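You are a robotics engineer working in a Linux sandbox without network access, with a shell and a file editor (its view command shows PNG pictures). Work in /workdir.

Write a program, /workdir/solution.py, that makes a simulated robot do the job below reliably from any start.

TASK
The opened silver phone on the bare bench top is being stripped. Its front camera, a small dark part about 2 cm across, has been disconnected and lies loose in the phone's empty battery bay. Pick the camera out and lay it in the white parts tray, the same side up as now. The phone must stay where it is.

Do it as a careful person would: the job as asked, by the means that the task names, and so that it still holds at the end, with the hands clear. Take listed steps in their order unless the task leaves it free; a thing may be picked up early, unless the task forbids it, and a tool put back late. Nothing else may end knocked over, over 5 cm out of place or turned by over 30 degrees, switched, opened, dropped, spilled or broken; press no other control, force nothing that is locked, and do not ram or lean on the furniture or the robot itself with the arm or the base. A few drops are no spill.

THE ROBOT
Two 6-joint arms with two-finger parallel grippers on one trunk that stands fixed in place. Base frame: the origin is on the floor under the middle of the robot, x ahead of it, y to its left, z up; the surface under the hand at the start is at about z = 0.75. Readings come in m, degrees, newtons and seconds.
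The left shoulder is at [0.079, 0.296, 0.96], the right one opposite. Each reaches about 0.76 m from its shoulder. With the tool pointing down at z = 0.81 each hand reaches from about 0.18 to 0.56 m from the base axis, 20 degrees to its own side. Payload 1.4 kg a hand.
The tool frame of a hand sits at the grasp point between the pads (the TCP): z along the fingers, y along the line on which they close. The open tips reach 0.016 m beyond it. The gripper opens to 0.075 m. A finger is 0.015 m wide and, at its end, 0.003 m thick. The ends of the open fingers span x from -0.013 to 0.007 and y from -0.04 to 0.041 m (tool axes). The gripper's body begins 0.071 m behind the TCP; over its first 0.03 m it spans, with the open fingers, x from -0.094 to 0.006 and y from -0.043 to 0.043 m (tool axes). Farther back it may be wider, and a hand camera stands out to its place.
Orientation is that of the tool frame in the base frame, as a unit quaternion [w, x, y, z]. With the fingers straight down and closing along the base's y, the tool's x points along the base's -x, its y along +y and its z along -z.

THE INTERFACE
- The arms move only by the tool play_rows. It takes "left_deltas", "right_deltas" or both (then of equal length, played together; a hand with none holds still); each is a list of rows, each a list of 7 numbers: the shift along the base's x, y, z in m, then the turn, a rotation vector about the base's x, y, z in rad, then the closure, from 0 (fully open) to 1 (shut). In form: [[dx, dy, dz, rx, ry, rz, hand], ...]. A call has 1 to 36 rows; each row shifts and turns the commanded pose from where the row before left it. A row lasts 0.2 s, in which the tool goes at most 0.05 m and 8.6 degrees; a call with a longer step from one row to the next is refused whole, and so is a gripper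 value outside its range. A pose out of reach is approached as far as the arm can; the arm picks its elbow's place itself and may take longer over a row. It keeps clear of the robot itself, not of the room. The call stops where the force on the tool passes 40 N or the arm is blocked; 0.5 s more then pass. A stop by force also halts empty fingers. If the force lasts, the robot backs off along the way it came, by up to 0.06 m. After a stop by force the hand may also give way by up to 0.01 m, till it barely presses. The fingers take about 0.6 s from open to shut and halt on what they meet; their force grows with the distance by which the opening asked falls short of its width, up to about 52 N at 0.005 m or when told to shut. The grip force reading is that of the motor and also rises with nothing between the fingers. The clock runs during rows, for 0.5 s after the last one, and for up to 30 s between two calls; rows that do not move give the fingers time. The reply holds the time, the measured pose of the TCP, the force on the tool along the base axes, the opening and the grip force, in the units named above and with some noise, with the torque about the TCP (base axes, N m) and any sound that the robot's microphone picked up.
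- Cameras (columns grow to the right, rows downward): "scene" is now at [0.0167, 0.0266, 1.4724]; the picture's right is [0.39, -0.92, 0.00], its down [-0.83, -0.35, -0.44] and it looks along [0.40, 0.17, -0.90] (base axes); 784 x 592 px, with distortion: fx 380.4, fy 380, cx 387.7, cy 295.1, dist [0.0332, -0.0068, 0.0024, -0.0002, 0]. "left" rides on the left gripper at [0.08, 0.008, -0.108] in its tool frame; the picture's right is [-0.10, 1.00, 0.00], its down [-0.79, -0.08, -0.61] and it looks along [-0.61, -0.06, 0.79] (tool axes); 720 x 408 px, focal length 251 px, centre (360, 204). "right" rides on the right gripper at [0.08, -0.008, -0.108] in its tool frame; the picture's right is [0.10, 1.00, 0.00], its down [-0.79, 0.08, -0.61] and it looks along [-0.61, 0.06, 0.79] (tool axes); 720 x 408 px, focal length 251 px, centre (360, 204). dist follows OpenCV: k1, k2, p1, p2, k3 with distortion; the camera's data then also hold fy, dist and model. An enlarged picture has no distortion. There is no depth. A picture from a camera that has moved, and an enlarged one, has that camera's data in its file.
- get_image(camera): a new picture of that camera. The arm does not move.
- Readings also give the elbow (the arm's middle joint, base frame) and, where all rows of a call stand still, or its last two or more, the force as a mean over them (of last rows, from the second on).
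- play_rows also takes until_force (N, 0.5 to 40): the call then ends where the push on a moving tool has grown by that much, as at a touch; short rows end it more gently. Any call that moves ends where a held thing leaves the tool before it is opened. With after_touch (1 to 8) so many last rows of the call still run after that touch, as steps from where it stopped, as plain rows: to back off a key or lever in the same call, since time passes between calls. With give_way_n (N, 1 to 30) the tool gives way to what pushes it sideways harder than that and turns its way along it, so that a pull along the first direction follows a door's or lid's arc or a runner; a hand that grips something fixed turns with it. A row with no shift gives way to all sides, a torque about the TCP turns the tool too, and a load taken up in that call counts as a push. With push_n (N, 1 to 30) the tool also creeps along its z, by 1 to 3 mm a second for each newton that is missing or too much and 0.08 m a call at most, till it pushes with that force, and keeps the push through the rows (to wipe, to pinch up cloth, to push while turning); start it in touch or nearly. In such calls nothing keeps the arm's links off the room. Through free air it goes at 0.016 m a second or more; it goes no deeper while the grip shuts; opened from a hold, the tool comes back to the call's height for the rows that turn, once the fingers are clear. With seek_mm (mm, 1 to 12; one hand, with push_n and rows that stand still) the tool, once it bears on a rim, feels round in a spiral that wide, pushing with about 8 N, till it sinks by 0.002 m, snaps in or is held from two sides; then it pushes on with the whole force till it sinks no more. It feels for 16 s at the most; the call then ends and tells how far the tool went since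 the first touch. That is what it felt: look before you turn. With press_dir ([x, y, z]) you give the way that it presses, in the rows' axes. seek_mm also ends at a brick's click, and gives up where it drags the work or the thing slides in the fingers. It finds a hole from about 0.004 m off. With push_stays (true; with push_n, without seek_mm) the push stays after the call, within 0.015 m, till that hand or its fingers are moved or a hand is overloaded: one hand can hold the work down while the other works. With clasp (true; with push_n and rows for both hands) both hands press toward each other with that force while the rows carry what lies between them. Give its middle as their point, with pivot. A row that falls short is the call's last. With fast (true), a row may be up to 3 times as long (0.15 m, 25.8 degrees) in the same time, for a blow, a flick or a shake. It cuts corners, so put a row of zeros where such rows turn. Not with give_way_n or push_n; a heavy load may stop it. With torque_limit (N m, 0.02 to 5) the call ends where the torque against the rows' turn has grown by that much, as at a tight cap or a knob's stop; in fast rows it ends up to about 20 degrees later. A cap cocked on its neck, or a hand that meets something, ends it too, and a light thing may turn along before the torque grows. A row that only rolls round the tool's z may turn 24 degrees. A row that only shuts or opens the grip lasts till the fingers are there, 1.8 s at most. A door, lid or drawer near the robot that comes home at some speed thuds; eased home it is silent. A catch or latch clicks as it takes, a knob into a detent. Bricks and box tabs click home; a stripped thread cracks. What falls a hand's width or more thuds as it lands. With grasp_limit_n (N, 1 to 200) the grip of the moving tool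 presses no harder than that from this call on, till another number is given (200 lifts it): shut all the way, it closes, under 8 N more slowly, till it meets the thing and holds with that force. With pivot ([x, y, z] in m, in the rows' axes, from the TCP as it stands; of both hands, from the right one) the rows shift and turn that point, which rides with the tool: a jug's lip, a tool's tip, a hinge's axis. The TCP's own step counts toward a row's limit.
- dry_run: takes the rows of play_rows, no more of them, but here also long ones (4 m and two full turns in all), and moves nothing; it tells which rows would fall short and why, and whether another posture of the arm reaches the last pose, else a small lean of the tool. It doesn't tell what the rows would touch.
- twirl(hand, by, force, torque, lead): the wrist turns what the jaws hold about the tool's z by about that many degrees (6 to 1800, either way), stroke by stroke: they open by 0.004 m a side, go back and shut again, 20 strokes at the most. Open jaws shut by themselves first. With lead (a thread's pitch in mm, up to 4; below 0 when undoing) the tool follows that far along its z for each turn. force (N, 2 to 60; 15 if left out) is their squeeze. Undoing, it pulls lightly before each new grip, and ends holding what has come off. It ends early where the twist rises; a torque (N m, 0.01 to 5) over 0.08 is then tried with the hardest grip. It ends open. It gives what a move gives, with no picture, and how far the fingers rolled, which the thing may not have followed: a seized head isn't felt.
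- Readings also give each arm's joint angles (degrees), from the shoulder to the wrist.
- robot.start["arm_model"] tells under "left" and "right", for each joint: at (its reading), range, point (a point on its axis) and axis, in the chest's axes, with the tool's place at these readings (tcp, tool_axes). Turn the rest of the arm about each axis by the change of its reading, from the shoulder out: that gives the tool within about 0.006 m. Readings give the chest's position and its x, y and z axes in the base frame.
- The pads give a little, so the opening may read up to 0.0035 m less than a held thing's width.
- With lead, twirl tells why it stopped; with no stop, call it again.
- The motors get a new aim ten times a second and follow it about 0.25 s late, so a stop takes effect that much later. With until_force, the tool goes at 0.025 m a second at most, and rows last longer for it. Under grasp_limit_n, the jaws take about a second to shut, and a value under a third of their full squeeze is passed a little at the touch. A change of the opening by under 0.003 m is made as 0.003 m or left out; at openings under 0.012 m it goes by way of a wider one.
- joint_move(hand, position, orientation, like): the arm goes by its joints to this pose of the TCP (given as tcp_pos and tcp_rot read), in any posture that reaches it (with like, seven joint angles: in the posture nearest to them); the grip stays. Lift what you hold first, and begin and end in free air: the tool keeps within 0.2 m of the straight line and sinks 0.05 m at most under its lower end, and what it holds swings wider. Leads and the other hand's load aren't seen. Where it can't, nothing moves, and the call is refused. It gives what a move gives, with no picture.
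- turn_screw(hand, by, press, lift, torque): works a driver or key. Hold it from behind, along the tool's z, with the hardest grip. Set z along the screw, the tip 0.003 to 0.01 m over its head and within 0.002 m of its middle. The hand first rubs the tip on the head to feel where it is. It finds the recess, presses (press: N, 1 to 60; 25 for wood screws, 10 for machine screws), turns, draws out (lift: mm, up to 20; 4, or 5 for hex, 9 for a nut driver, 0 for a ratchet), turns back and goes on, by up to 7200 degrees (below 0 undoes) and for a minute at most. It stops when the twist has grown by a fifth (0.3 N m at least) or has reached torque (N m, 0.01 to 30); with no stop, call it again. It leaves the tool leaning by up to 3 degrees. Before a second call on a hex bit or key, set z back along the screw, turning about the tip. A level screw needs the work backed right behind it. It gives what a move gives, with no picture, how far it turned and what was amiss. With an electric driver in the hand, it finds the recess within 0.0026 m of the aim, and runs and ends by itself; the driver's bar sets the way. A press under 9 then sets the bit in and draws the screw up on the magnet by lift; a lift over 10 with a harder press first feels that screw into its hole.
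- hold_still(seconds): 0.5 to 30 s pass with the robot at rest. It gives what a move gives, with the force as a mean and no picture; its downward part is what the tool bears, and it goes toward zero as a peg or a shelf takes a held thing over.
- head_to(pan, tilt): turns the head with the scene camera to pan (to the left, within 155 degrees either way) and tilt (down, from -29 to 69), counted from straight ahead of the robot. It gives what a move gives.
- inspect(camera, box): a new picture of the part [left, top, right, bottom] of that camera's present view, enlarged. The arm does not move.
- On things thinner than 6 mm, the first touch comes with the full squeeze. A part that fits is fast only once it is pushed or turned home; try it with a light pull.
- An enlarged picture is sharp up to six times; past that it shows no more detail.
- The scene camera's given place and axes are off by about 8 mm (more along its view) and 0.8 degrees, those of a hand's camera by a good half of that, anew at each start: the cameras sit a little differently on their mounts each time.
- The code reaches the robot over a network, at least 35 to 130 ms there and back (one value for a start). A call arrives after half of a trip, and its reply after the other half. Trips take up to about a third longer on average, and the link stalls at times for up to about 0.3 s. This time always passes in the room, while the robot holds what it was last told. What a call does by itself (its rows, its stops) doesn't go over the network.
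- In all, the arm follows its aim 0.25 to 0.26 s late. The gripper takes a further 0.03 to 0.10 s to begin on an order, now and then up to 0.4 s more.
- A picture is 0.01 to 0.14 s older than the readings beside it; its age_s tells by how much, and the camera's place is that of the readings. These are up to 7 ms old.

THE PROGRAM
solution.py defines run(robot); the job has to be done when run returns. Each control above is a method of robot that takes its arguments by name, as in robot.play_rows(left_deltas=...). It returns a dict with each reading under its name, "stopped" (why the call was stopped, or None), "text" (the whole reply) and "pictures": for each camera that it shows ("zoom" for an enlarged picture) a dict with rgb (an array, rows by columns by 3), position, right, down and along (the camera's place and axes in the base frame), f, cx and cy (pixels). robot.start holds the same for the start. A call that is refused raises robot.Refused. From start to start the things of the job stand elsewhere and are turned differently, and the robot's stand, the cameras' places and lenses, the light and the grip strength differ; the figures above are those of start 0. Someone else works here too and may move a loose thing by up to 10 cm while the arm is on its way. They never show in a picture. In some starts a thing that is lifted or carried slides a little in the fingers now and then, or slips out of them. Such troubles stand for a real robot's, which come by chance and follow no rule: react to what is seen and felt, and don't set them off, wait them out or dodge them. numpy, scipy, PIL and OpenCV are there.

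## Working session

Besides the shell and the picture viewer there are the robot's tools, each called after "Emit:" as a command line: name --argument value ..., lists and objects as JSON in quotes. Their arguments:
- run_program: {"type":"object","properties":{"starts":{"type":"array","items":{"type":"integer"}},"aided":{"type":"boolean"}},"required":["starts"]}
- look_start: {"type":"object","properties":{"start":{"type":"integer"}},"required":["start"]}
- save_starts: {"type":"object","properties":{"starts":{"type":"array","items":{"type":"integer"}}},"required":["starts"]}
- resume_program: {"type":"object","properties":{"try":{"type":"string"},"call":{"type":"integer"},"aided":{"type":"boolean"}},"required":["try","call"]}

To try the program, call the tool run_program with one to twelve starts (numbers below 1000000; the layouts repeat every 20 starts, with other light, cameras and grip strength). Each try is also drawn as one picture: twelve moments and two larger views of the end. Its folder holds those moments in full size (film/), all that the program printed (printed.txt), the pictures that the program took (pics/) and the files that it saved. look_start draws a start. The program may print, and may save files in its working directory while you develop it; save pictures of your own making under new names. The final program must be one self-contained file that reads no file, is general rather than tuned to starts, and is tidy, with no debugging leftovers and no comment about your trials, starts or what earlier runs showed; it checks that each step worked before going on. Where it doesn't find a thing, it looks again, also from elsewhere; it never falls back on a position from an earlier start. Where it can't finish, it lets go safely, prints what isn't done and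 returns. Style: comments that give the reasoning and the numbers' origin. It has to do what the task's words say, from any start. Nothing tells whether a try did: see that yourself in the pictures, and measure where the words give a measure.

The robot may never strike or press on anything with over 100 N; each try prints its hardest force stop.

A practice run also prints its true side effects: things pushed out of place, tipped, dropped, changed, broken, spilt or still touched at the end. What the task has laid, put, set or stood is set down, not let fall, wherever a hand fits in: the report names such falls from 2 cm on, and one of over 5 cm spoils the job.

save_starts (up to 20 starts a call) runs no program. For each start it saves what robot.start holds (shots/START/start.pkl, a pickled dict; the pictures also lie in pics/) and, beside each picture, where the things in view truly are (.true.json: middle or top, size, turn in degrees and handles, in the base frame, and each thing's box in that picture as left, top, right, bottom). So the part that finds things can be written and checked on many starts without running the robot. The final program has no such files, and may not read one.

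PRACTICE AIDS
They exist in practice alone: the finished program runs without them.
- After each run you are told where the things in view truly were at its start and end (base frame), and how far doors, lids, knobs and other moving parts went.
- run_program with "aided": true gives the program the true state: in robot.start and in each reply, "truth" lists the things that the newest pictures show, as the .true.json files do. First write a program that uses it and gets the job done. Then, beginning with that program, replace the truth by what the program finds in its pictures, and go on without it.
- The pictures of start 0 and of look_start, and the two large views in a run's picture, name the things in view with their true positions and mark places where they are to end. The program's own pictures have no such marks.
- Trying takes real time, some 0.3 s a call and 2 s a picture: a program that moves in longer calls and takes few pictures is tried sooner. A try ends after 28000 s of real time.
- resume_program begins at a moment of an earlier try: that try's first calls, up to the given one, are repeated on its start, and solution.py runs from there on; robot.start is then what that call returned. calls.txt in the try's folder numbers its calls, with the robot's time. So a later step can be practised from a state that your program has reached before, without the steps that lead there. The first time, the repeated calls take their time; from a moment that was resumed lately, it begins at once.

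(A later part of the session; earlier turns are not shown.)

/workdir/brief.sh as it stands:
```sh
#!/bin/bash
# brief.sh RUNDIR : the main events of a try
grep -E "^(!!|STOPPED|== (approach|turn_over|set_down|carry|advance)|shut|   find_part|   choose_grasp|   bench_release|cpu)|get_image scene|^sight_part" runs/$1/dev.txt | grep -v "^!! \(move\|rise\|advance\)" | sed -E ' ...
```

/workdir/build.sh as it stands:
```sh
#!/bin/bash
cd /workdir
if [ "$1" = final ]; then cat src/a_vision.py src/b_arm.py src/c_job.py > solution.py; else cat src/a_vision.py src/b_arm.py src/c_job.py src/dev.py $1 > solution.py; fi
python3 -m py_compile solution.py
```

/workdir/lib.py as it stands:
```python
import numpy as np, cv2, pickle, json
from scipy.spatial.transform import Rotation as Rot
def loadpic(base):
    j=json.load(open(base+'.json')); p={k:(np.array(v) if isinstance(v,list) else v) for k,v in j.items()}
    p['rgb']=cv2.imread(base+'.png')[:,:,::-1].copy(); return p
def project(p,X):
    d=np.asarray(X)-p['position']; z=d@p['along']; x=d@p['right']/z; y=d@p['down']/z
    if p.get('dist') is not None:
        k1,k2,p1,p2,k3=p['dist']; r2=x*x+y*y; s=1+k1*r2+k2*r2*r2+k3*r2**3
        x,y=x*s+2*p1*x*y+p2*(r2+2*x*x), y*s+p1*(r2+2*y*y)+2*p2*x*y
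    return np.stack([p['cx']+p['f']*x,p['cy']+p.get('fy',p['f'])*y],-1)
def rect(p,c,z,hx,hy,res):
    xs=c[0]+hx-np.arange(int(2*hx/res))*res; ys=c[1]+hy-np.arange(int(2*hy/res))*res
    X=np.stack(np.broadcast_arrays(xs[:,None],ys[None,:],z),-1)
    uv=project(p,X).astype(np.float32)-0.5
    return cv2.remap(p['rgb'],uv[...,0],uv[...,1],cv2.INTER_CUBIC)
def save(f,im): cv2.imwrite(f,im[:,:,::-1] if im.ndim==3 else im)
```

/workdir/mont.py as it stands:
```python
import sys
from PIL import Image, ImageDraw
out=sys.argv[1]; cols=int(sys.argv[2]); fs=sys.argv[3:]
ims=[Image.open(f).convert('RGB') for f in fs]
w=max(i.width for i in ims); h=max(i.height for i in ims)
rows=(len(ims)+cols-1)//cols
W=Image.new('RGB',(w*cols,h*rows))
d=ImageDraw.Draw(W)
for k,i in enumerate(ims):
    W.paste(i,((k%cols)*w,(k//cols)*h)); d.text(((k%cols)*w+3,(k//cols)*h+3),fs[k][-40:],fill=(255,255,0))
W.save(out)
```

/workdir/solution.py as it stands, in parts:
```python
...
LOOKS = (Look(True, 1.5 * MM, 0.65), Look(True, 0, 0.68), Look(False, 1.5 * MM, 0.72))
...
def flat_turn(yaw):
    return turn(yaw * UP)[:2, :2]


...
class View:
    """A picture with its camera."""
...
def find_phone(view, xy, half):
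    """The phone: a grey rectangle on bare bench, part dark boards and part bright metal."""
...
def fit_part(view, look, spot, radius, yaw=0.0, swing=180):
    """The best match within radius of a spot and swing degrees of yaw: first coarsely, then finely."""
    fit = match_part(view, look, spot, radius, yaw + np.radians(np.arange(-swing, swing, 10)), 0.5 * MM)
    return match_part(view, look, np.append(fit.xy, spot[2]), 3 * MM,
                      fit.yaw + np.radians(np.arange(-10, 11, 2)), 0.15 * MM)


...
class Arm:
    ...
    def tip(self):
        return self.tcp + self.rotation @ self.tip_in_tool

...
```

Emit:
resume_program --try "020_start44" --call 44 --aided true

```text
start 44: the program ran to its end; ended at 485 s after 349 calls; force stops 0; side effects: none; picture: runs/033_start44/film.png
truly, at the start (base frame, m): front camera middle [0.426, 0.099, 0.753], turned -90.0 degrees; white parts tray top [0.376, -0.115, 0.753], turned -167.0 degrees; opened phone middle [0.43, 0.09, 0.753], turned -90.0 degrees; speaker module middle [0.38, 0.07, 0.753], turned -90.0 degrees; parts tray middle [0.376, -0.115, 0.757], turned -167.0 degrees; logic board middle [0.439, 0.082, 0.753], turned -90.0 degrees; rear camera middle [0.491, 0.07, 0.753], turned -90.0 degrees; speaker module middle [0.649, 0.256, 0.8], turned -85.0 degrees; tweezer arm middle [0.709, -0.136, 0.792], turned to 3.2 degrees (shut 0.0, open 3.0); opened phone middle [0.697, 0.28, 0.8], turned -85.0 degrees
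truly, at the end (base frame, m): front camera middle [0.38, -0.123, 0.756], turned -140.0 degrees; white parts tray top [0.379, -0.115, 0.753], turned -167.0 degrees; opened phone middle [0.427, 0.09, 0.753], turned -90.0 degrees; parts tray middle [0.379, -0.115, 0.757], turned -167.0 degrees; speaker module middle [0.377, 0.07, 0.753], turned -90.0 degrees; logic board middle [0.437, 0.081, 0.753], turned -90.0 degrees; rear camera middle [0.488, 0.07, 0.753], turned -90.0 degrees; table fan middle [0.551, 0.524, 0.935], turned -90.0 degrees; fan rotor middle [0.547, 0.46, 1.156], turned to -0.2 degrees (shut 0.0, open 360.0); speaker module middle [0.649, 0.256, 0.8], turned -85.0 degrees; tilting fan head middle [0.547, 0.489, 1.157], turned to -0.0 degrees (shut 0.0, open 30.0); opened phone middle [0.697, 0.28, 0.8], turned -85.0 degrees
truly, parts that move: tweezer arm turns from 0 (shut) to 3 (open) degrees: 3.2 at the start, 3.2 to 3.2 on the way, 3.2 at the end; fan rotor turns from 0 (shut) to 360 (open) degrees: -0.2 at the start, -0.2 to -0.2 on the way, -0.2 at the end; tilting fan head turns from 0 (shut) to 30 (open) degrees: -0 at the start, -0 to -0 on the way, -0 at the end; brass-capped screwdriver swivel turns from 0 (shut) to 360 (open) degrees: -0.2 at the start, -0.2 to -0.2 on the way, -0.2 at the end; fan dial turns from 0 (shut) to 120 (open) degrees: 0 at the start, 0 to 0 on the way, 0 at the end
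Looking again: the left arm: out of reach
Looking again: the left arm: stopped in row 25 (left hand): the held thing left the tool; the commanded pose is now the measured one
Looking again: the left arm: stopped in row 1 (left hand): the held thing left the tool; the commanded pose is now the measured one
Looking again: the part is not where it was
The front camera lies in the parts tray, lens up.
```

```bash
cd /workdir && ./brief.sh 032_start42 | grep -v "find_part None" | head -70; grep -E "get_image" runs/032_start42/dev.txt | sed -E 's/.*(phone [^s]*).*/\1/' | tr '\n' ';'
```

```text
  #2  camera [469.0, 111.0, 753.0] 131 t180 
   find_part Part([481.5, 99.3] 42 2)
   choose_grasp Grasp(left -48 6 g90)
== approach (Grasp(left -50 6 g90), [474.2, 117.4, 754.7])
sight_part tip-spot [5.0, -0.0, 0.0] yaw -50 
sight_part tip-spot [2.2, 0.9, 0.9] yaw -50 
shut tip [476.8, 120.9, 758.8] open 0.0 grip 30.1
!! pick Setback('the fingers did not close on the part')
  #66  camera [464.0, 106.0, 753.0] 131 t180 
   find_part Part([475.6, 93.9] 42 2)
   choose_grasp Grasp(left -48 6 g90)
== approach (Grasp(left -50 6 g90), [467.9, 110.5, 754.8])
sight_part tip-spot [4.9, 0.3, 0.0] yaw -50 
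sight_part tip-spot [1.8, -0.5, 1.0] yaw -50 
shut tip [468.7, 113.3, 758.8] open 0.0 grip 36.6
!! pick Setback('the fingers did not close on the part')
  #127  camera [458.0, 100.0, 753.0] 131 t180 
   find_part Part([470.2, 88.6] 42 2)
   choose_grasp Grasp(left -48 6 g90)
== approach (Grasp(left -50 6 g90), [463.0, 106.1, 754.5])
sight_part tip-spot [3.6, 0.2, 0.0] yaw -50 
shut tip [466.3, 107.7, 758.3] open 0.0 grip 35.5
!! pick Setback('the fingers did not close on the part')
  #166  camera [455.0, 96.0, 753.0] 132 t180 
   find_part Part([466.4, 84.6] 42 2)
   choose_grasp Grasp(left -48 6 g90)
== approach (Grasp(left -50 6 g90), [459.2, 101.6, 753.5])
sight_part tip-spot [3.6, -0.5, 0.0] yaw -50 
shut tip [461.9, 102.6, 759.0] open 0.0 grip 36.2
!! pick Setback('the fingers did not close on the part')
  #207  camera [451.0, 91.0, 753.0] 132 t180 
   find_part Part([462.4, 79.4] 42 2)
   choose_grasp Grasp(left -48 6 g90)
== approach (Grasp(left -50 6 g90), [454.6, 95.3, 754.3])
sight_part tip-spot [4.1, 0.3, 0.0] yaw -48 
shut tip [457.1, 95.4, 758.8] open 0.0 grip 30.7
!! pick Setback('the fingers did not close on the part')
  #246  camera [447.0, 85.0, 753.0] 132 t180 
   find_part Part([458.3, 74.3] 42 2)
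   choose_grasp Grasp(left -48 6 g90)
== approach (Grasp(left -48 6 g90), [450.5, 89.9, 753.7])
sight_part tip-spot [4.7, -0.5, 0.0] yaw -48 
shut tip [454.2, 91.5, 756.7] open 0.0 grip 34.2
!! pick Setback('the fingers did not close on the part')
  #286  camera [435.0, 74.0, 753.0] 134 t180 
   find_part Part([446.5, 63.0] 44 2)
   choose_grasp Grasp(left -46 6 g90)
== approach (Grasp(left -46 6 g90), [438.7, 78.8, 754.3])
sight_part tip-spot [3.2, 0.4, 0.0] yaw -46 
shut tip [443.0, 78.0, 753.2] open 16.2 grip 14.4
== set_down None
== advance None
  #358  camera [352.0, 212.0, 752.0] 77 t180 
   find_part Part([365.7, 199.0] -12 2)
   choose_grasp Grasp(left 78 6 g-90)
== approach (Grasp(left 76 6 g-90), [344.4, 202.2, 752.1])
sight_part tip-spot [-0.8, 0.1, 0.0] yaw 76 
shut tip [343.2, 204.4, 749.3] open 16.1 grip 15.2
shut tip [362.0, 228.3, 745.3] open 0.0 grip 0.3
!! turn_over Setback('the fingers did not close on the part')
  #435  camera [383.0, 214.0, 752.0] 51 t180 
   find_part Part([395.0, 199.7] -38 2)
   choose_grasp Grasp(left 52 6 g-90)
== approach (Grasp(left 52 6 g-90), [373.6, 210.4, 749.4])
sight_part tip-spot [2.9, -1.7, 0.0] yaw 60 
shut tip [375.8, 210.4, 751.3] open 12.6 grip 10.6
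!! pick Setback('the fingers did not close on the part')
  #475  camera [385.0, 212.0, 752.0] 52 t180 
   find_part Part([396.9, 197.9] -36 2)
   choose_grasp Grasp(left 54 6 g-90)
phone [480.0, 90.0, 753.0] -90 t0 ;phone [475.0, 85.0, 753.0] -89 t0 ;phone [469.0, 79.0, 753.0] -89 t0 ;phone [465.0, 75.0, 753.0] -88 t0 ;phone [462.0, 70.0, 753.0] -88 t0 ;phone [458.0, 65.0, 753.0] -88 t0 ;phone [454.0, 62.0, 753.0] -88 t0 ;phone [452.0, 61.0, 753.0] -88 t0 ;phone [452.0, 61.0, 753.0] -88 t0 ;phone [452.0, 61.0, 753.0] -88 t0 ;phone [452.0, 61.0, 753.0] -88 t0 ;phone [452.0, 61.0, 753.0] -88 t0 ;
```

```bash
cd /workdir && ./brief.sh 033_start44 | grep -v "find_part None"; grep -E "get_image" runs/033_start44/dev.txt | sed -E 's/.*(phone .*)/\1/' 
```

```text
  #2  camera [420.0, 65.0, 758.0] -105 t8 
   find_part Part([428.2, 79.7] -12 1)
   choose_grasp Grasp(left 78 6 g90)
!! measure_fingertips Setback('the left arm: out of reach')
!! approach Setback('the left arm: out of reach')
!! pick Setback('the left arm: out of reach')
  #12  camera [420.0, 65.0, 758.0] -105 t8 
   find_part Part([428.2, 79.7] -12 1)
   choose_grasp Grasp(left 78 6 g90)
== approach (Grasp(left 78 6 g90), [413.1, 49.3, 765.1])
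sight_part tip-spot [3.7, -0.7, 0.0] yaw 78 
shut tip [416.6, 46.8, 768.7] open 16.2 grip 13.7
  #50  camera [367.0, -111.0, 786.0] 131 t10 
  #52  camera [406.0, 69.0, 779.0] -101 t3 
  #54  camera [369.0, -111.0, 786.0] 131 t10 
  #56  camera [406.0, 69.0, 779.0] -101 t3 
STOPPED stopped in row 25 (left hand): the held thing left the tool; the commanded pose is now the measured one
!! carry Setback('the left arm: stopped in row 25 (left hand): the held thing left the tool; the commanded pose is now the measure
  #61  camera [392.0, -60.0, 756.0] -95 t180 
   find_part Part([392.6, -45.4] -182 2)
   choose_grasp Grasp(left -92 6 g-90)
== approach (Grasp(left -92 6 g-90), [393.3, -60.2, 770.8])
sight_part tip-spot [0.5, 0.0, 0.0] yaw -92 
shut tip [391.3, -60.8, 770.2] open 16.3 grip 13.8
shut tip [322.6, 190.9, 764.0] open 16.3 grip 13.8
shut tip [282.3, 165.0, 805.1] open 16.5 grip 6.2
STOPPED stopped in row 1 (left hand): the held thing left the tool; the commanded pose is now the measured one
!! turn_over Setback('the left arm: stopped in row 1 (left hand): the held thing left the tool; the commanded pose is now the meas
  #147  camera [303.0, 177.0, 752.0] 38 t180 
   find_part Part([302.8, 184.4] -50 2)
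   choose_grasp Grasp(left 40 6 g-90)
!! sight_part Setback('the part is not where it was')
!! approach Setback('the part is not where it was')
!! pick Setback('the part is not where it was')
  #157  camera [296.0, 114.0, 752.0] 38 t180 
   find_part Part([296.3, 120.7] -50 2)
   choose_grasp Grasp(left 40 6 g-90)
== approach (Grasp(left 40 6 g-90), [279.9, 97.6, 765.4])
sight_part tip-spot [-0.4, 1.5, 0.0] yaw 40 
shut tip [276.1, 99.2, 763.5] open 16.3 grip 13.0
shut tip [323.7, 199.6, 764.3] open 16.2 grip 14.3
shut tip [281.7, 171.5, 804.3] open 16.5 grip 5.9
== turn_over None
== advance None
  #275  camera [353.0, 215.0, 752.0] -148 t0 
   find_part Part([356.9, 226.4] -58 0)
   choose_grasp Grasp(left -58 6 g0)
== approach (Grasp(left -60 6 g0), [358.9, 221.5, 763.7])
sight_part tip-spot [-0.8, 1.6, 0.0] yaw -60 
shut tip [359.6, 220.2, 761.1] open 10.5 grip 14.3
  #313  camera [380.0, -121.0, 786.0] -139 t8 
== carry Release([373.4, -127.2, 764.5] -51 18)
== set_down None
== advance None
  #347  camera [380.0, -123.0, 756.0] -140 t0 
   find_part Part([388.2, -111.8] -48 0)
cpu 63
phone [430.0, 90.0, 753.0] -90 t0 s tray [376.0, -115.0, 757.0] -167 t0
phone [430.0, 90.0, 753.0] -90 t0 s tray [376.0, -115.0, 757.0] -167 t0
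phone [427.0, 90.0, 753.0] -90 t0 s tray [376.0, -115.0, 757.0] -167 t0
phone [427.0, 90.0, 753.0] -90 t0 s tray [376.0, -115.0, 757.0] -167 t0
phone [427.0, 90.0, 753.0] -90 t0 s tray [376.0, -115.0, 757.0] -167 t0
phone [427.0, 90.0, 753.0] -90 t0 s tray [376.0, -115.0, 757.0] -167 t0
phone [427.0, 90.0, 753.0] -90 t0 s tray [376.0, -115.0, 757.0] -167 t0
phone [427.0, 90.0, 753.0] -90 t0 s tray [379.0, -115.0, 757.0] -167 t0
phone [427.0, 90.0, 753.0] -90 t0 s tray [379.0, -115.0, 757.0] -167 t0
phone [427.0, 90.0, 753.0] -90 t0 s tray [379.0, -115.0, 757.0] -167 t0
phone [427.0, 90.0, 753.0] -90 t0 s tray [379.0, -115.0, 757.0] -167 t0
phone [427.0, 90.0, 753.0] -90 t0 s tray [379.0, -115.0, 757.0] -167 t0
```

```bash
cd /workdir && sed -n '/choose_grasp/,/!! pick/p' runs/032_start42/dev.txt | head -78 | cut -c1-150 | grep -v fit_part; ls runs/032_start42/pics | grep png | head -14 | tr '\n' ' '
```

```text
   choose_grasp Grasp(left -48 6 g90)
open_to tip [262.5, 307.2, 928.3] open 75.0 grip 0.1
   move l tip [396.1, 177.0, 900.7] lead [-3.8, 1.9, 0.7] open 75.0 Fz -2.0 t 68.6
  #6 inspect left camera [469.0, 111.0, 753.0] 131 t180  phone [480.0, 90.0, 753.0] -90 t0 s tray [451.0, -92.0, 757.0] 121 t0
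   find_fingertips [6.6, 4.3, 14.0]
== measure_fingertips None
open_to tip [401.6, 177.1, 902.5] open 25.2 grip 0.1
   move l tip [479.8, 102.3, 797.1] lead [-0.7, 0.7, 4.0] open 25.2 Fz 0.3 t 74.9
  #9 inspect left camera [469.0, 111.0, 753.0] 131 t180  phone [480.0, 90.0, 753.0] -90 t0 s tray [451.0, -92.0, 757.0] 121 t0
   locate_camera (R[-1.4, -0.8, 1.7], [427.7, 154.0, 905.6])
sight_part tip-spot [14.1, -4.2, 43.0] yaw -50 offset [-4.6, 16.2, 3.0]
   move l tip [471.9, 113.4, 778.0] lead [-1.6, -2.2, 2.0] open 25.2 Fz 0.9 t 76.3
  #11 inspect left camera [469.0, 111.0, 753.0] 131 t180  phone [480.0, 90.0, 753.0] -90 t0 s tray [451.0, -92.0, 757.0] 121 t0
   locate_camera (R[-1.2, -1.3, 1.7], [423.6, 163.1, 888.6])
sight_part tip-spot [1.6, -4.3, 23.3] yaw -50 offset [-3.8, 18.0, 3.7]
== approach (Grasp(left -50 6 g90), [474.2, 117.4, 754.7])
   move l tip [473.5, 113.4, 778.0] lead [-1.3, -3.9, 4.0] open 25.2 Fz 0.8 t 77.5
   move l tip [473.9, 115.5, 776.3] lead [-1.5, -3.6, 4.3] open 25.2 Fz 1.1 t 78.3
   move l tip [474.3, 116.4, 775.5] lead [-1.3, -3.5, 5.5] open 25.2 Fz 1.4 t 79.1
   move l tip [474.9, 115.8, 774.3] lead [-0.8, -4.4, 6.3] open 25.2 Fz 2.8 t 79.9
   move l tip [474.7, 116.8, 772.2] lead [-0.8, -3.9, 6.2] open 25.2 Fz 1.3 t 80.6
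   move l tip [474.6, 116.6, 770.5] lead [-0.7, -4.2, 6.5] open 25.2 Fz 1.1 t 81.4
   move l tip [474.0, 117.0, 767.8] lead [-1.3, -4.0, 5.8] open 25.2 Fz 1.6 t 82.3
   move l tip [474.2, 117.2, 766.3] lead [-1.3, -3.8, 6.3] open 25.2 Fz 1.4 t 83.1
   move l tip [474.5, 117.1, 764.1] lead [-1.1, -3.8, 6.1] open 25.2 Fz 1.7 t 83.9
  #21 inspect left camera [469.0, 111.0, 753.0] 131 t180  phone [480.0, 90.0, 753.0] -90 t0 s tray [451.0, -92.0, 757.0] 121 t0
   locate_camera (R[-2.6, -1.9, 1.8], [424.2, 169.7, 872.0])
sight_part tip-spot [0.5, 0.1, 9.4] yaw -50 offset [-3.5, 18.0, 3.7]
   move l tip [474.9, 116.9, 762.0] lead [-0.7, -4.0, 6.0] open 25.2 Fz 2.0 t 85.1
   move l tip [474.7, 117.0, 760.6] lead [-0.6, -4.0, 6.6] open 25.2 Fz 1.7 t 85.9
   move l tip [474.6, 116.7, 759.2] lead [-0.6, -4.3, 7.2] open 25.2 Fz 1.5 t 86.7
   move l tip [474.7, 116.8, 758.8] lead [-0.5, -4.4, 8.8] open 25.2 Fz 2.2 t 87.5
   move l tip [474.8, 117.0, 758.7] lead [-0.2, -4.3, 10.7] open 25.2 Fz 3.2 t 88.2
   move l tip [474.7, 117.1, 758.4] lead [-0.2, -4.2, 12.4] open 25.2 Fz 5.4 t 89.0
   move l tip [474.7, 117.2, 758.1] lead [-0.0, -4.1, 14.1] open 25.2 Fz 5.8 t 89.8
   move l tip [474.8, 117.2, 758.1] lead [0.2, -4.1, 16.1] open 25.2 Fz 6.3 t 90.6
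   move l tip [474.9, 117.3, 757.9] lead [0.5, -4.0, 17.9] open 25.2 Fz 6.8 t 91.4
   move l tip [475.0, 117.1, 757.7] lead [0.8, -4.1, 19.7] open 25.2 Fz 8.0 t 92.2
   move l tip [475.1, 116.9, 757.7] lead [1.2, -4.2, 21.7] open 25.2 Fz 8.1 t 93.0
   move l tip [475.2, 116.9, 757.9] lead [1.3, -4.2, 17.9] open 25.2 Fz 7.3 t 93.7
touch_down tip [475.2, 116.9, 757.9] open 25.2 grip 0.0
  #34 inspect left camera [470.0, 111.0, 753.0] 131 t180  phone [481.0, 90.0, 753.0] -90 t0 s tray [451.0, -92.0, 757.0] 121 t0
sight_part tip-spot [5.0, -0.0, 0.0] yaw -50 offset [-3.5, 18.0, 3.7]
   move l tip [472.6, 116.3, 759.8] lead [-2.6, -0.6, 1.9] open 25.2 Fz 0.7 t 95.2
   move l tip [473.9, 116.0, 762.3] lead [-2.6, -1.2, 2.4] open 25.2 Fz 0.2 t 96.0
   move l tip [474.0, 116.5, 762.8] lead [-3.2, -1.2, 0.9] open 25.2 Fz 0.1 t 96.8
   move l tip [475.2, 116.7, 764.9] lead [-2.6, -1.2, 1.0] open 25.2 Fz -0.2 t 97.6
   move l tip [474.5, 117.3, 766.1] lead [-3.3, -0.7, 0.1] open 25.2 Fz 0.4 t 98.4
   move l tip [474.4, 117.0, 767.6] lead [-3.8, -0.8, -0.3] open 25.2 Fz 0.1 t 99.2
   move l tip [475.3, 116.7, 769.6] lead [-3.3, -1.1, -0.4] open 25.2 Fz 0.0 t 100.0
rise tip [475.3, 116.7, 769.6] open 25.2 grip 0.1
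   move l tip [474.6, 117.7, 767.9] lead [-2.5, -1.9, -0.0] open 25.2 Fz -0.2 t 100.7
  #43 inspect left camera [470.0, 111.0, 753.0] 131 t180  phone [481.0, 90.0, 753.0] -90 t0 s tray [451.0, -92.0, 757.0] 121 t0
sight_part tip-spot [2.5, -0.2, 10.0] yaw -50 offset [-3.5, 18.0, 3.7]
   move l tip [472.6, 118.6, 764.9] lead [-3.9, -1.9, -1.0] open 25.2 Fz -0.4 t 101.8
   move l tip [473.3, 118.8, 764.7] lead [-3.7, -2.1, 0.8] open 25.2 Fz -0.2 t 102.6
   move l tip [474.5, 118.1, 764.2] lead [-2.6, -3.1, 2.3] open 25.2 Fz 1.0 t 103.4
   move l tip [474.6, 119.0, 762.5] lead [-2.0, -2.9, 2.6] open 25.2 Fz -0.6 t 104.2
   move l tip [473.5, 119.5, 760.1] lead [-2.5, -2.6, 2.2] open 25.2 Fz 0.8 t 105.0
   move l tip [473.9, 119.2, 760.1] lead [-2.2, -2.8, 4.2] open 25.2 Fz 0.2 t 105.8
   move l tip [474.6, 119.0, 759.8] lead [-1.2, -3.1, 5.9] open 25.2 Fz 1.8 t 106.5
   move l tip [474.7, 119.0, 758.8] lead [-0.5, -3.4, 6.9] open 25.2 Fz 1.0 t 107.3
  #52 inspect left camera [470.0, 111.0, 753.0] 131 t180  phone [481.0, 90.0, 753.0] -90 t0 s tray [451.0, -92.0, 757.0] 121 t0
sight_part tip-spot [2.2, 0.9, 0.9] yaw -50 offset [-3.5, 18.0, 3.7]
== straddle 0.7579
shut tip [476.8, 120.9, 758.8] open 0.0 grip 30.1
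open_to tip [476.7, 120.7, 758.7] open 8.0 grip 0.1
!! pick Setback('the fingers did not close on the part')
   choose_grasp Grasp(left -48 6 g90)
open_to tip [259.4, 308.1, 928.9] open 25.0 grip 0.0
   move l tip [466.0, 112.5, 802.0] lead [-2.0, 1.1, 4.1] open 25.0 Fz -0.5 t 133.7
  #70 inspect left camera [464.0, 106.0, 753.0] 131 t180  phone [475.0, 85.0, 753.0] -89 t0 s tray [451.0, -92.0, 757.0] 121 t0
066_scene.png 067_zoom.png 071_zoom.png 075_zoom.png 077_zoom.png 089_zoom.png 103_zoom.png 114_zoom.png 124_zoom.png 140_scene.png 141_zoom.png 145_zoom.png 147_zoom.png 158_zoom.png 
```

```bash
cd /workdir && grep -n -B14 "STOPPED stopped in row 1 " runs/033_start44/dev.txt | cut -c1-150; grep -n "find_tray" runs/033_start44/dev.txt | head -8; ls runs/033_start44/pics | grep scene.png | head -8 | tr '\n' ' '
```

```text
225-rise tip [321.5, 191.7, 798.0] open 16.3 grip 14.6
226-   move l tip [282.2, 165.4, 805.5] lead [2.1, 0.4, 1.3] open 16.3 Fz 0.7 t 242.5
227-shut tip [282.3, 165.0, 805.1] open 16.5 grip 6.2
228-   move l tip [284.1, 165.4, 803.4] lead [1.6, -1.2, 1.2] open 16.5 Fz 2.0 t 244.4
229-   move l tip [285.9, 166.5, 801.4] lead [0.9, -1.7, 1.1] open 16.5 Fz 1.3 t 245.2
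230-   move l tip [289.8, 167.3, 799.7] lead [2.3, -2.6, 1.5] open 16.5 Fz 1.7 t 246.0
231-   move l tip [291.4, 169.1, 797.2] lead [1.4, -2.5, 1.0] open 16.5 Fz 2.1 t 246.9
232-   move l tip [294.6, 169.7, 795.9] lead [2.2, -3.6, 1.6] open 16.5 Fz 1.0 t 247.7
233-   move l tip [296.9, 171.5, 794.5] lead [2.0, -3.5, 2.3] open 16.5 Fz 0.3 t 248.5
234-   move l tip [298.8, 173.4, 792.3] lead [1.4, -3.3, 2.0] open 16.5 Fz 2.5 t 249.3
235-   move l tip [301.1, 174.5, 790.7] lead [1.2, -3.9, 2.4] open 16.5 Fz 2.2 t 250.2
236-   move l tip [304.6, 176.7, 788.2] lead [2.2, -3.2, 2.0] open 16.5 Fz 1.3 t 251.0
237-   move l tip [307.8, 178.6, 786.0] lead [2.9, -3.0, 1.8] open 16.5 Fz 1.9 t 251.8
238-   move l tip [309.3, 180.1, 784.1] lead [1.9, -3.2, 1.9] open 16.1 Fz 1.1 t 252.7
239:STOPPED stopped in row 1 (left hand): the held thing left the tool; the commanded pose is now the measured one
4:   find_tray Found([382.0, -104.0] -75 0.94)
33:   find_tray Found([382.0, -104.0] -75 0.94)
101:   find_tray None
104:   find_tray Found([382.0, -104.0] -75 0.93)
107:   find_tray None
110:   find_tray Found([382.0, -104.0] -75 0.94)
121:   find_tray Found([382.0, -104.0] -75 0.94)
249:   find_tray Found([384.0, -104.0] -75 0.94)
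056_scene.png 069_scene.png 114_scene.png 117_scene.png 120_scene.png 123_scene.png 129_scene.png 223_scene.png 
```

```bash
cd /workdir && ls runs/032_start42/pics | grep png | head -30 | tr '\n' ' '; ls runs/032_start42/pics | grep png | sort -V | head -12 | tr '\n' ' '; python3 mont.py pics/m.png 3 $(ls runs/032_start42/pics/*zoom.png | sort -V | sed -n '1p;4p;6p;8p') runs/033_start44/pics/114_scene.png runs/033_start44/pics/117_scene.png
```

```text
066_scene.png 067_zoom.png 071_zoom.png 075_zoom.png 077_zoom.png 089_zoom.png 103_zoom.png 114_zoom.png 124_zoom.png 140_scene.png 141_zoom.png 145_zoom.png 147_zoom.png 158_zoom.png 171_zoom.png 182_zoom.png 190_zoom.png 207_scene.png 208_zoom.png 212_zoom.png 214_zoom.png 225_zoom.png 236_zoom.png 249_scene.png 250_zoom.png 253_zoom.png 255_zoom.png 268_zoom.png 278_zoom.png 293_scene.png 066_scene.png 067_zoom.png 071_zoom.png 075_zoom.png 077_zoom.png 089_zoom.png 103_zoom.png 114_zoom.png 124_zoom.png 140_scene.png 141_zoom.png 145_zoom.png 
```

View /workdir/pics/m.png

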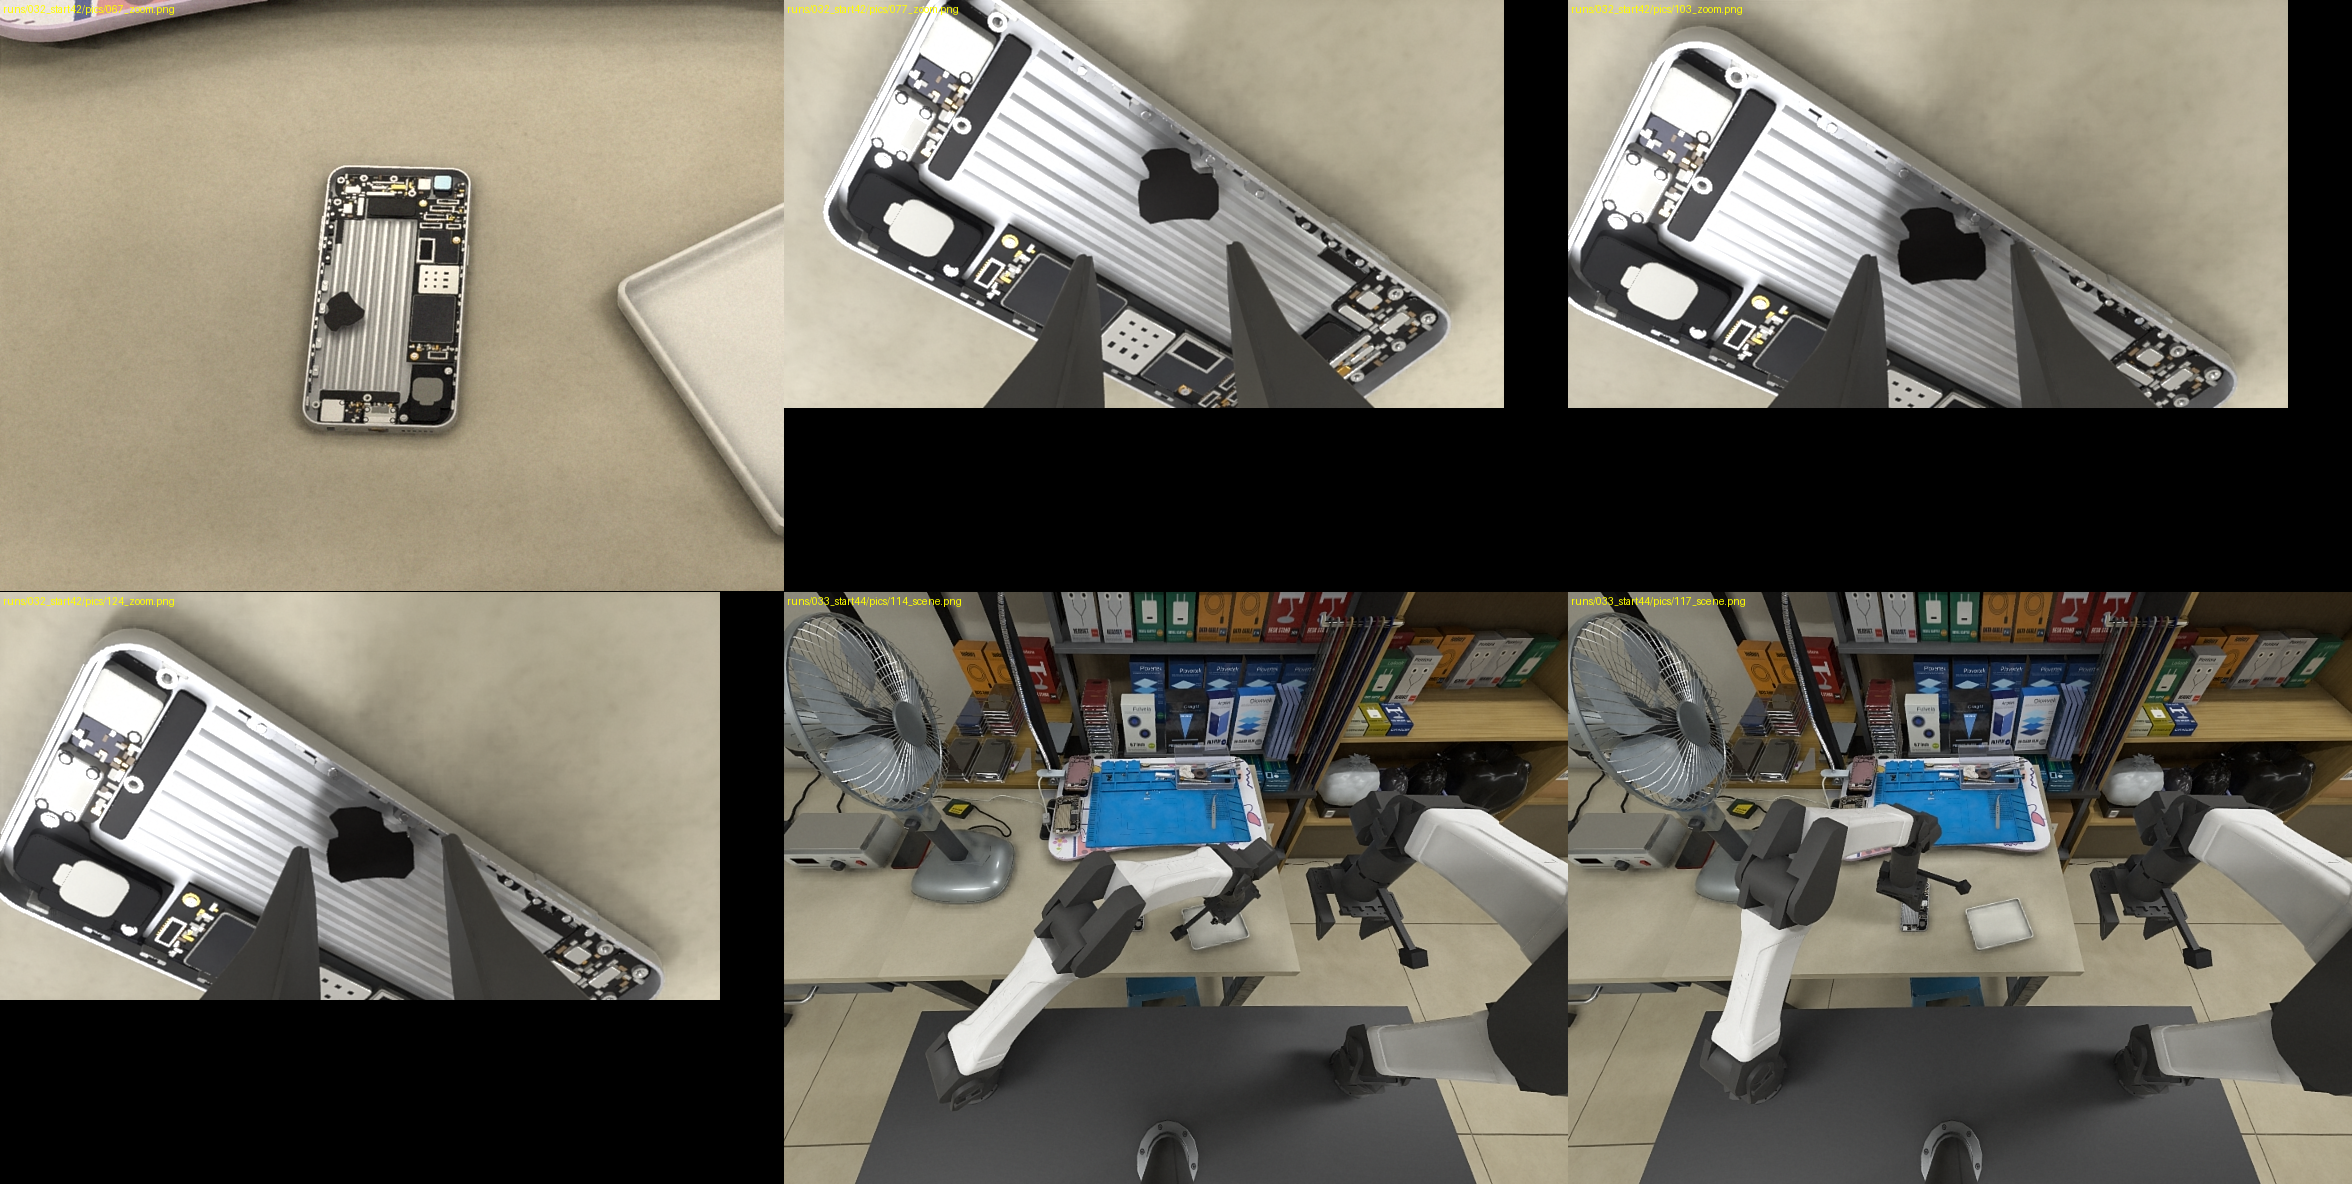

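```bash
cd /workdir && awk '/shut tip \[343.2/{f=1} f{print} /!! turn_over/{exit}' runs/032_start42/dev.txt | cut -c1-130 | tail -32; echo; tail -22 runs/032_start42/dev.txt | cut -c1-170 | head -14; ls runs/032_start42/pics | grep png | sort -V | tail -16 | tr '\n' ' '
```

```text
   move l tip [352.3, 226.1, 784.6] lead [-6.4, -1.8, -2.4] open 16.1 Fz 0.7 t 472.6
   move l tip [353.5, 227.5, 783.0] lead [-8.4, -1.2, -2.1] open 16.1 Fz 1.5 t 473.3
   move l tip [354.6, 228.5, 780.3] lead [-9.8, -0.5, -2.7] open 16.1 Fz 2.4 t 474.1
   move l tip [357.4, 228.0, 778.2] lead [-9.0, -0.7, -2.8] open 16.1 Fz 2.6 t 474.9
   move l tip [357.8, 228.2, 776.7] lead [-9.3, -0.4, -2.3] open 16.1 Fz 2.8 t 475.7
   move l tip [358.5, 228.0, 775.2] lead [-8.9, -0.5, -1.9] open 16.1 Fz 2.2 t 476.5
   move l tip [359.9, 227.8, 773.5] lead [-7.7, -0.6, -1.6] open 16.1 Fz 1.9 t 477.3
   move l tip [360.9, 227.5, 772.1] lead [-6.0, -0.9, -1.0] open 16.1 Fz 2.0 t 478.1
   move l tip [362.0, 227.3, 771.9] lead [-3.8, -1.3, 0.8] open 16.1 Fz 2.2 t 478.9
   move l tip [359.8, 227.7, 769.5] lead [-4.3, -1.2, 0.4] open 16.1 Fz 2.8 t 479.6
   move l tip [359.4, 227.5, 767.9] lead [-4.2, -1.5, 0.9] open 16.1 Fz 3.9 t 480.4
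   move l tip [358.7, 227.9, 765.4] lead [-4.5, -1.3, 0.3] open 16.1 Fz 3.0 t 481.2
   move l tip [359.2, 228.0, 764.6] lead [-4.0, -1.1, 1.6] open 16.1 Fz 2.7 t 482.0
   move l tip [358.9, 227.9, 762.1] lead [-4.0, -1.2, 1.1] open 16.1 Fz 2.2 t 482.8
   move l tip [358.9, 227.4, 759.8] lead [-3.8, -1.6, 0.8] open 16.1 Fz 4.9 t 483.6
   move l tip [358.3, 228.0, 757.8] lead [-4.3, -1.3, 0.7] open 16.1 Fz 4.6 t 484.4
   move l tip [358.9, 228.1, 755.5] lead [-3.9, -1.1, 0.4] open 16.1 Fz 4.6 t 485.1
   move l tip [358.9, 227.8, 753.4] lead [-3.8, -1.3, 0.4] open 16.1 Fz 4.3 t 485.9
   move l tip [358.4, 227.9, 752.1] lead [-4.2, -1.2, 1.0] open 16.1 Fz 1.7 t 486.7
   move l tip [358.5, 227.9, 749.3] lead [-4.2, -1.2, 0.2] open 16.1 Fz 2.6 t 487.5
   move l tip [358.7, 227.6, 747.3] lead [-4.1, -1.5, 0.2] open 16.1 Fz 4.5 t 488.3
   move l tip [359.4, 227.6, 746.2] lead [-3.3, -1.6, 1.2] open 16.1 Fz 2.9 t 489.1
   move l tip [362.3, 227.3, 746.0] lead [-0.1, -2.1, 2.9] open 16.1 Fz 4.6 t 489.9
   move l tip [362.0, 226.9, 745.8] lead [1.5, -2.7, 4.8] open 16.1 Fz 4.2 t 490.7
   move l tip [362.7, 227.2, 745.7] lead [3.8, -2.9, 6.6] open 16.1 Fz 5.5 t 491.4
   move l tip [362.7, 227.1, 745.7] lead [3.8, -3.0, 4.6] open 16.1 Fz 4.6 t 492.2
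touch_down tip [362.7, 227.1, 745.7] open 16.1 grip 15.8
open_to tip [362.3, 225.8, 746.0] open 24.0 grip 0.1
== leave_part None
shut tip [362.0, 228.3, 745.3] open 0.0 grip 0.3
open_to tip [361.6, 225.6, 745.4] open 7.9 grip 0.0
!! turn_over Setback('the fingers did not close on the part')

   fit_part 2 Found([501.3, 50.0] 156 0.57)
   find_part None
  #517 inspect scene camera [395.0, 214.0, 752.0] 147 t0  phone [452.0, 61.0, 753.0] -88 t0 s tray [451.0, -92.0, 757.0] 121 t0
   fit_part 0 Found([406.1, 198.9] -124 0.85)
   fit_part 1 Found([406.1, 198.9] -124 0.82)
   fit_part 2 Found([401.6, 205.6] 154 0.53)
   find_part Part([406.1, 198.9] -124 0)
== clear_hands None
  #519 get_image scene camera [395.0, 214.0, 752.0] 147 t0  phone [452.0, 61.0, 753.0] -88 t0 s tray [451.0, -92.0, 757.0] 121 t0
   find_phone Found([462.0, 50.0] 0 0.80)
   find_tray Found([456.0, -104.0] 30 0.94)
  #520 inspect scene camera [395.0, 214.0, 752.0] 147 t0  phone [452.0, 61.0, 753.0] -88 t0 s tray [451.0, -92.0, 757.0] 121 t0
   fit_part 0 Found([491.7, 19.8] -76 0.50)
   fit_part 1 Found([408.3, 29.0] -34 0.61)
538_zoom.png 546_zoom.png 558_zoom.png 572_scene.png 573_zoom.png 574_zoom.png 577_zoom.png 579_zoom.png 586_zoom.png 597_zoom.png 613_scene.png 614_zoom.png 615_zoom.png 617_scene.png 618_zoom.png 619_zoom.png 
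```

```bash
cd /workdir && cat > felt.py <<'EOF'
import re,glob,numpy as np,sys
out=[]
for f in sorted(glob.glob('runs/0[123]*/dev.txt')):
    if f[5:8]<'013': continue
    exp=None;ok=False;tip=None
    for l in open(f):
        if l.startswith('   move'): tip=eval(re.search(r'\[.*?\]',l)[0])
        elif l.startswith('   locate_camera'): ok='None' not in l; fresh=True
        elif l.startswith('sight_part'):
            v=eval(re.search(r'\[.*?\]',l)[0])
            exp=tip[2]-v[2] if 5<v[2]<11 and ok and fresh else None; fresh=False
        elif l.startswith('touch_down') and exp:
            out.append((f[5:-8],round(eval(re.search(r'\[.*?\]',l)[0])[2]-exp,1))); exp=None
d={}
for k,v in out: d.setdefault(k,[]).append(v)
print(' '.join(k[:3]+'_'+k[9:]+':'+','.join(map(str,v)) for k,v in d.items()))
EOF
python3 felt.py; grep -c "locate_camera None" runs/03[123]*/dev.txt
./build.sh final; cat > t13.py <<'EOF'
import numpy as np,glob
import solution as S
from lib import loadpic
for deg in range(-180,180,15):
    axes=S.flat_turn(np.radians(deg)); along,across=(np.array(S.FLEX)@axes).T
    met=[along[np.abs(across-e)<0.3].mean() for e in (across.min(),across.max())]
    print(deg,round(np.ptp(across),1),np.round(met,1),end=' | ')
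print()
for f in sorted(glob.glob('runs/01[3678]*/pics/005_scene.png')):
    v=S.View(loadpic(f[:-4])); z=S.View(loadpic(f.replace('005_scene','006_zoom')[:-4]))
    ph=S.find_phone(v,*S.WORK_AREA); p2=S.find_phone(z,ph.xy,0.11); pt=S.fit_part(z,S.LOOKS[0],np.append(ph.xy,0.751),0.03,0,20)
    print(f[5:16],((pt.xy-ph.xy)*1e3).round(1),round(np.degrees(ph.yaw)),((pt.xy-p2.xy)*1e3).round(1),round(np.degrees(p2.yaw)),round(np.degrees(pt.yaw)),round(p2.score,2))
EOF
python3 t13.py
```

```text
013_23:-0.5 013_26:1.6,0.6,0.4,2.1 013_28:2.1 014_26:2.3 014_46:0.5 016_26:1.3,4.4,1.8,1.0,4.7 016_40:-1.4,1.6,-1.7,-0.4,-0.3,-1.3,1.7 016_43:2.1,2.2,2.1,2.8 017_37:1.9,5.1,2.0,6.7,2.2,1.8,1.1 017_60:2.1,2.8,2.9,2.0,2.8 017_63:-0.8 018_39:0.3 018_46:1.8,5.7 018_63:0.4 018_66:4.1 019_43:3.0,2.2,3.0,1.8,3.3,1.9,3.5 019_46:2.5,1.1,1.3,1.2,1.3,-0.1,1.4 020_41:0.2 020_42:-0.5 020_44:1.3 032_42:3.2,3.4,3.6,4.6,5.4,5.8,-0.9 033_44:2.9
runs/031_start41/dev.txt:4
runs/032_start42/dev.txt:9
runs/033_start44/dev.txt:8
-180 17.1 [3.5 5.5] | -165 18.3 [8.2 5.8] | -150 18.3 [5.8 6.8] | -135 17.8 [3.  7.4] | -120 17.6 [1.6 0.4] | -105 17.7 [-0.   1.8] | -90 16.8 [-0.7  1.6] | -75 17.9 [ 6.9 -3.5] | -60 20.0 [ 3.5 -1.9] | -45 20.7 [-0.1 -0.2] | -30 20.3 [-2.5  0.6] | -15 19.3 [-4.7  1.4] | 0 17.1 [-5.4 -3.5] | 15 18.3 [-5.8 -8.2] | 30 18.3 [-6.8 -5.8] | 45 17.8 [-7.4 -3. ] | 60 17.6 [-0.4 -1.6] | 75 17.7 [-1.8  0. ] | 90 16.8 [-1.6  0.7] | 105 17.9 [ 3.5 -6.9] | 120 20.0 [ 1.9 -3.5] | 135 20.7 [0.2 0.1] | 150 20.3 [-0.6  2.5] | 165 19.3 [-1.4  4.7] | 
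013_start23 [-2.6 11.8] 0 [-2.6 11.8] 0 0 0.84
013_start26 [-3.5 11.5] 0 [-3.5 11.5] 0 0 0.89
013_start28 [-2.8 12. ] 0 [-2.8 12. ] 0 0 0.87
016_start26 [-3.5 11.5] 0 [-3.5 11.5] 0 0 0.89
016_start40 [-1.7 13.9] 0 [-3.7 11.9] 0 0 0.88
016_start43 [-3.6 14.5] 0 [-3.6 12.5] 0 0 0.83
017_start60 [-2.5 12.7] 0 [-2.5 10.7] 0 0 0.85
017_start63 [-3.5 13.2] -3 [-3.5 11.2] 0 0 0.87
018_start39 [-3.5 12.4] 0 [-3.5 10.4] 0 0 0.87
018_start63 [-3.6 13.2] -3 [-3.6 11.2] 0 0 0.87
018_start66 [-3.  11.8] 0 [-3.  11.8] 0 0 0.86
```

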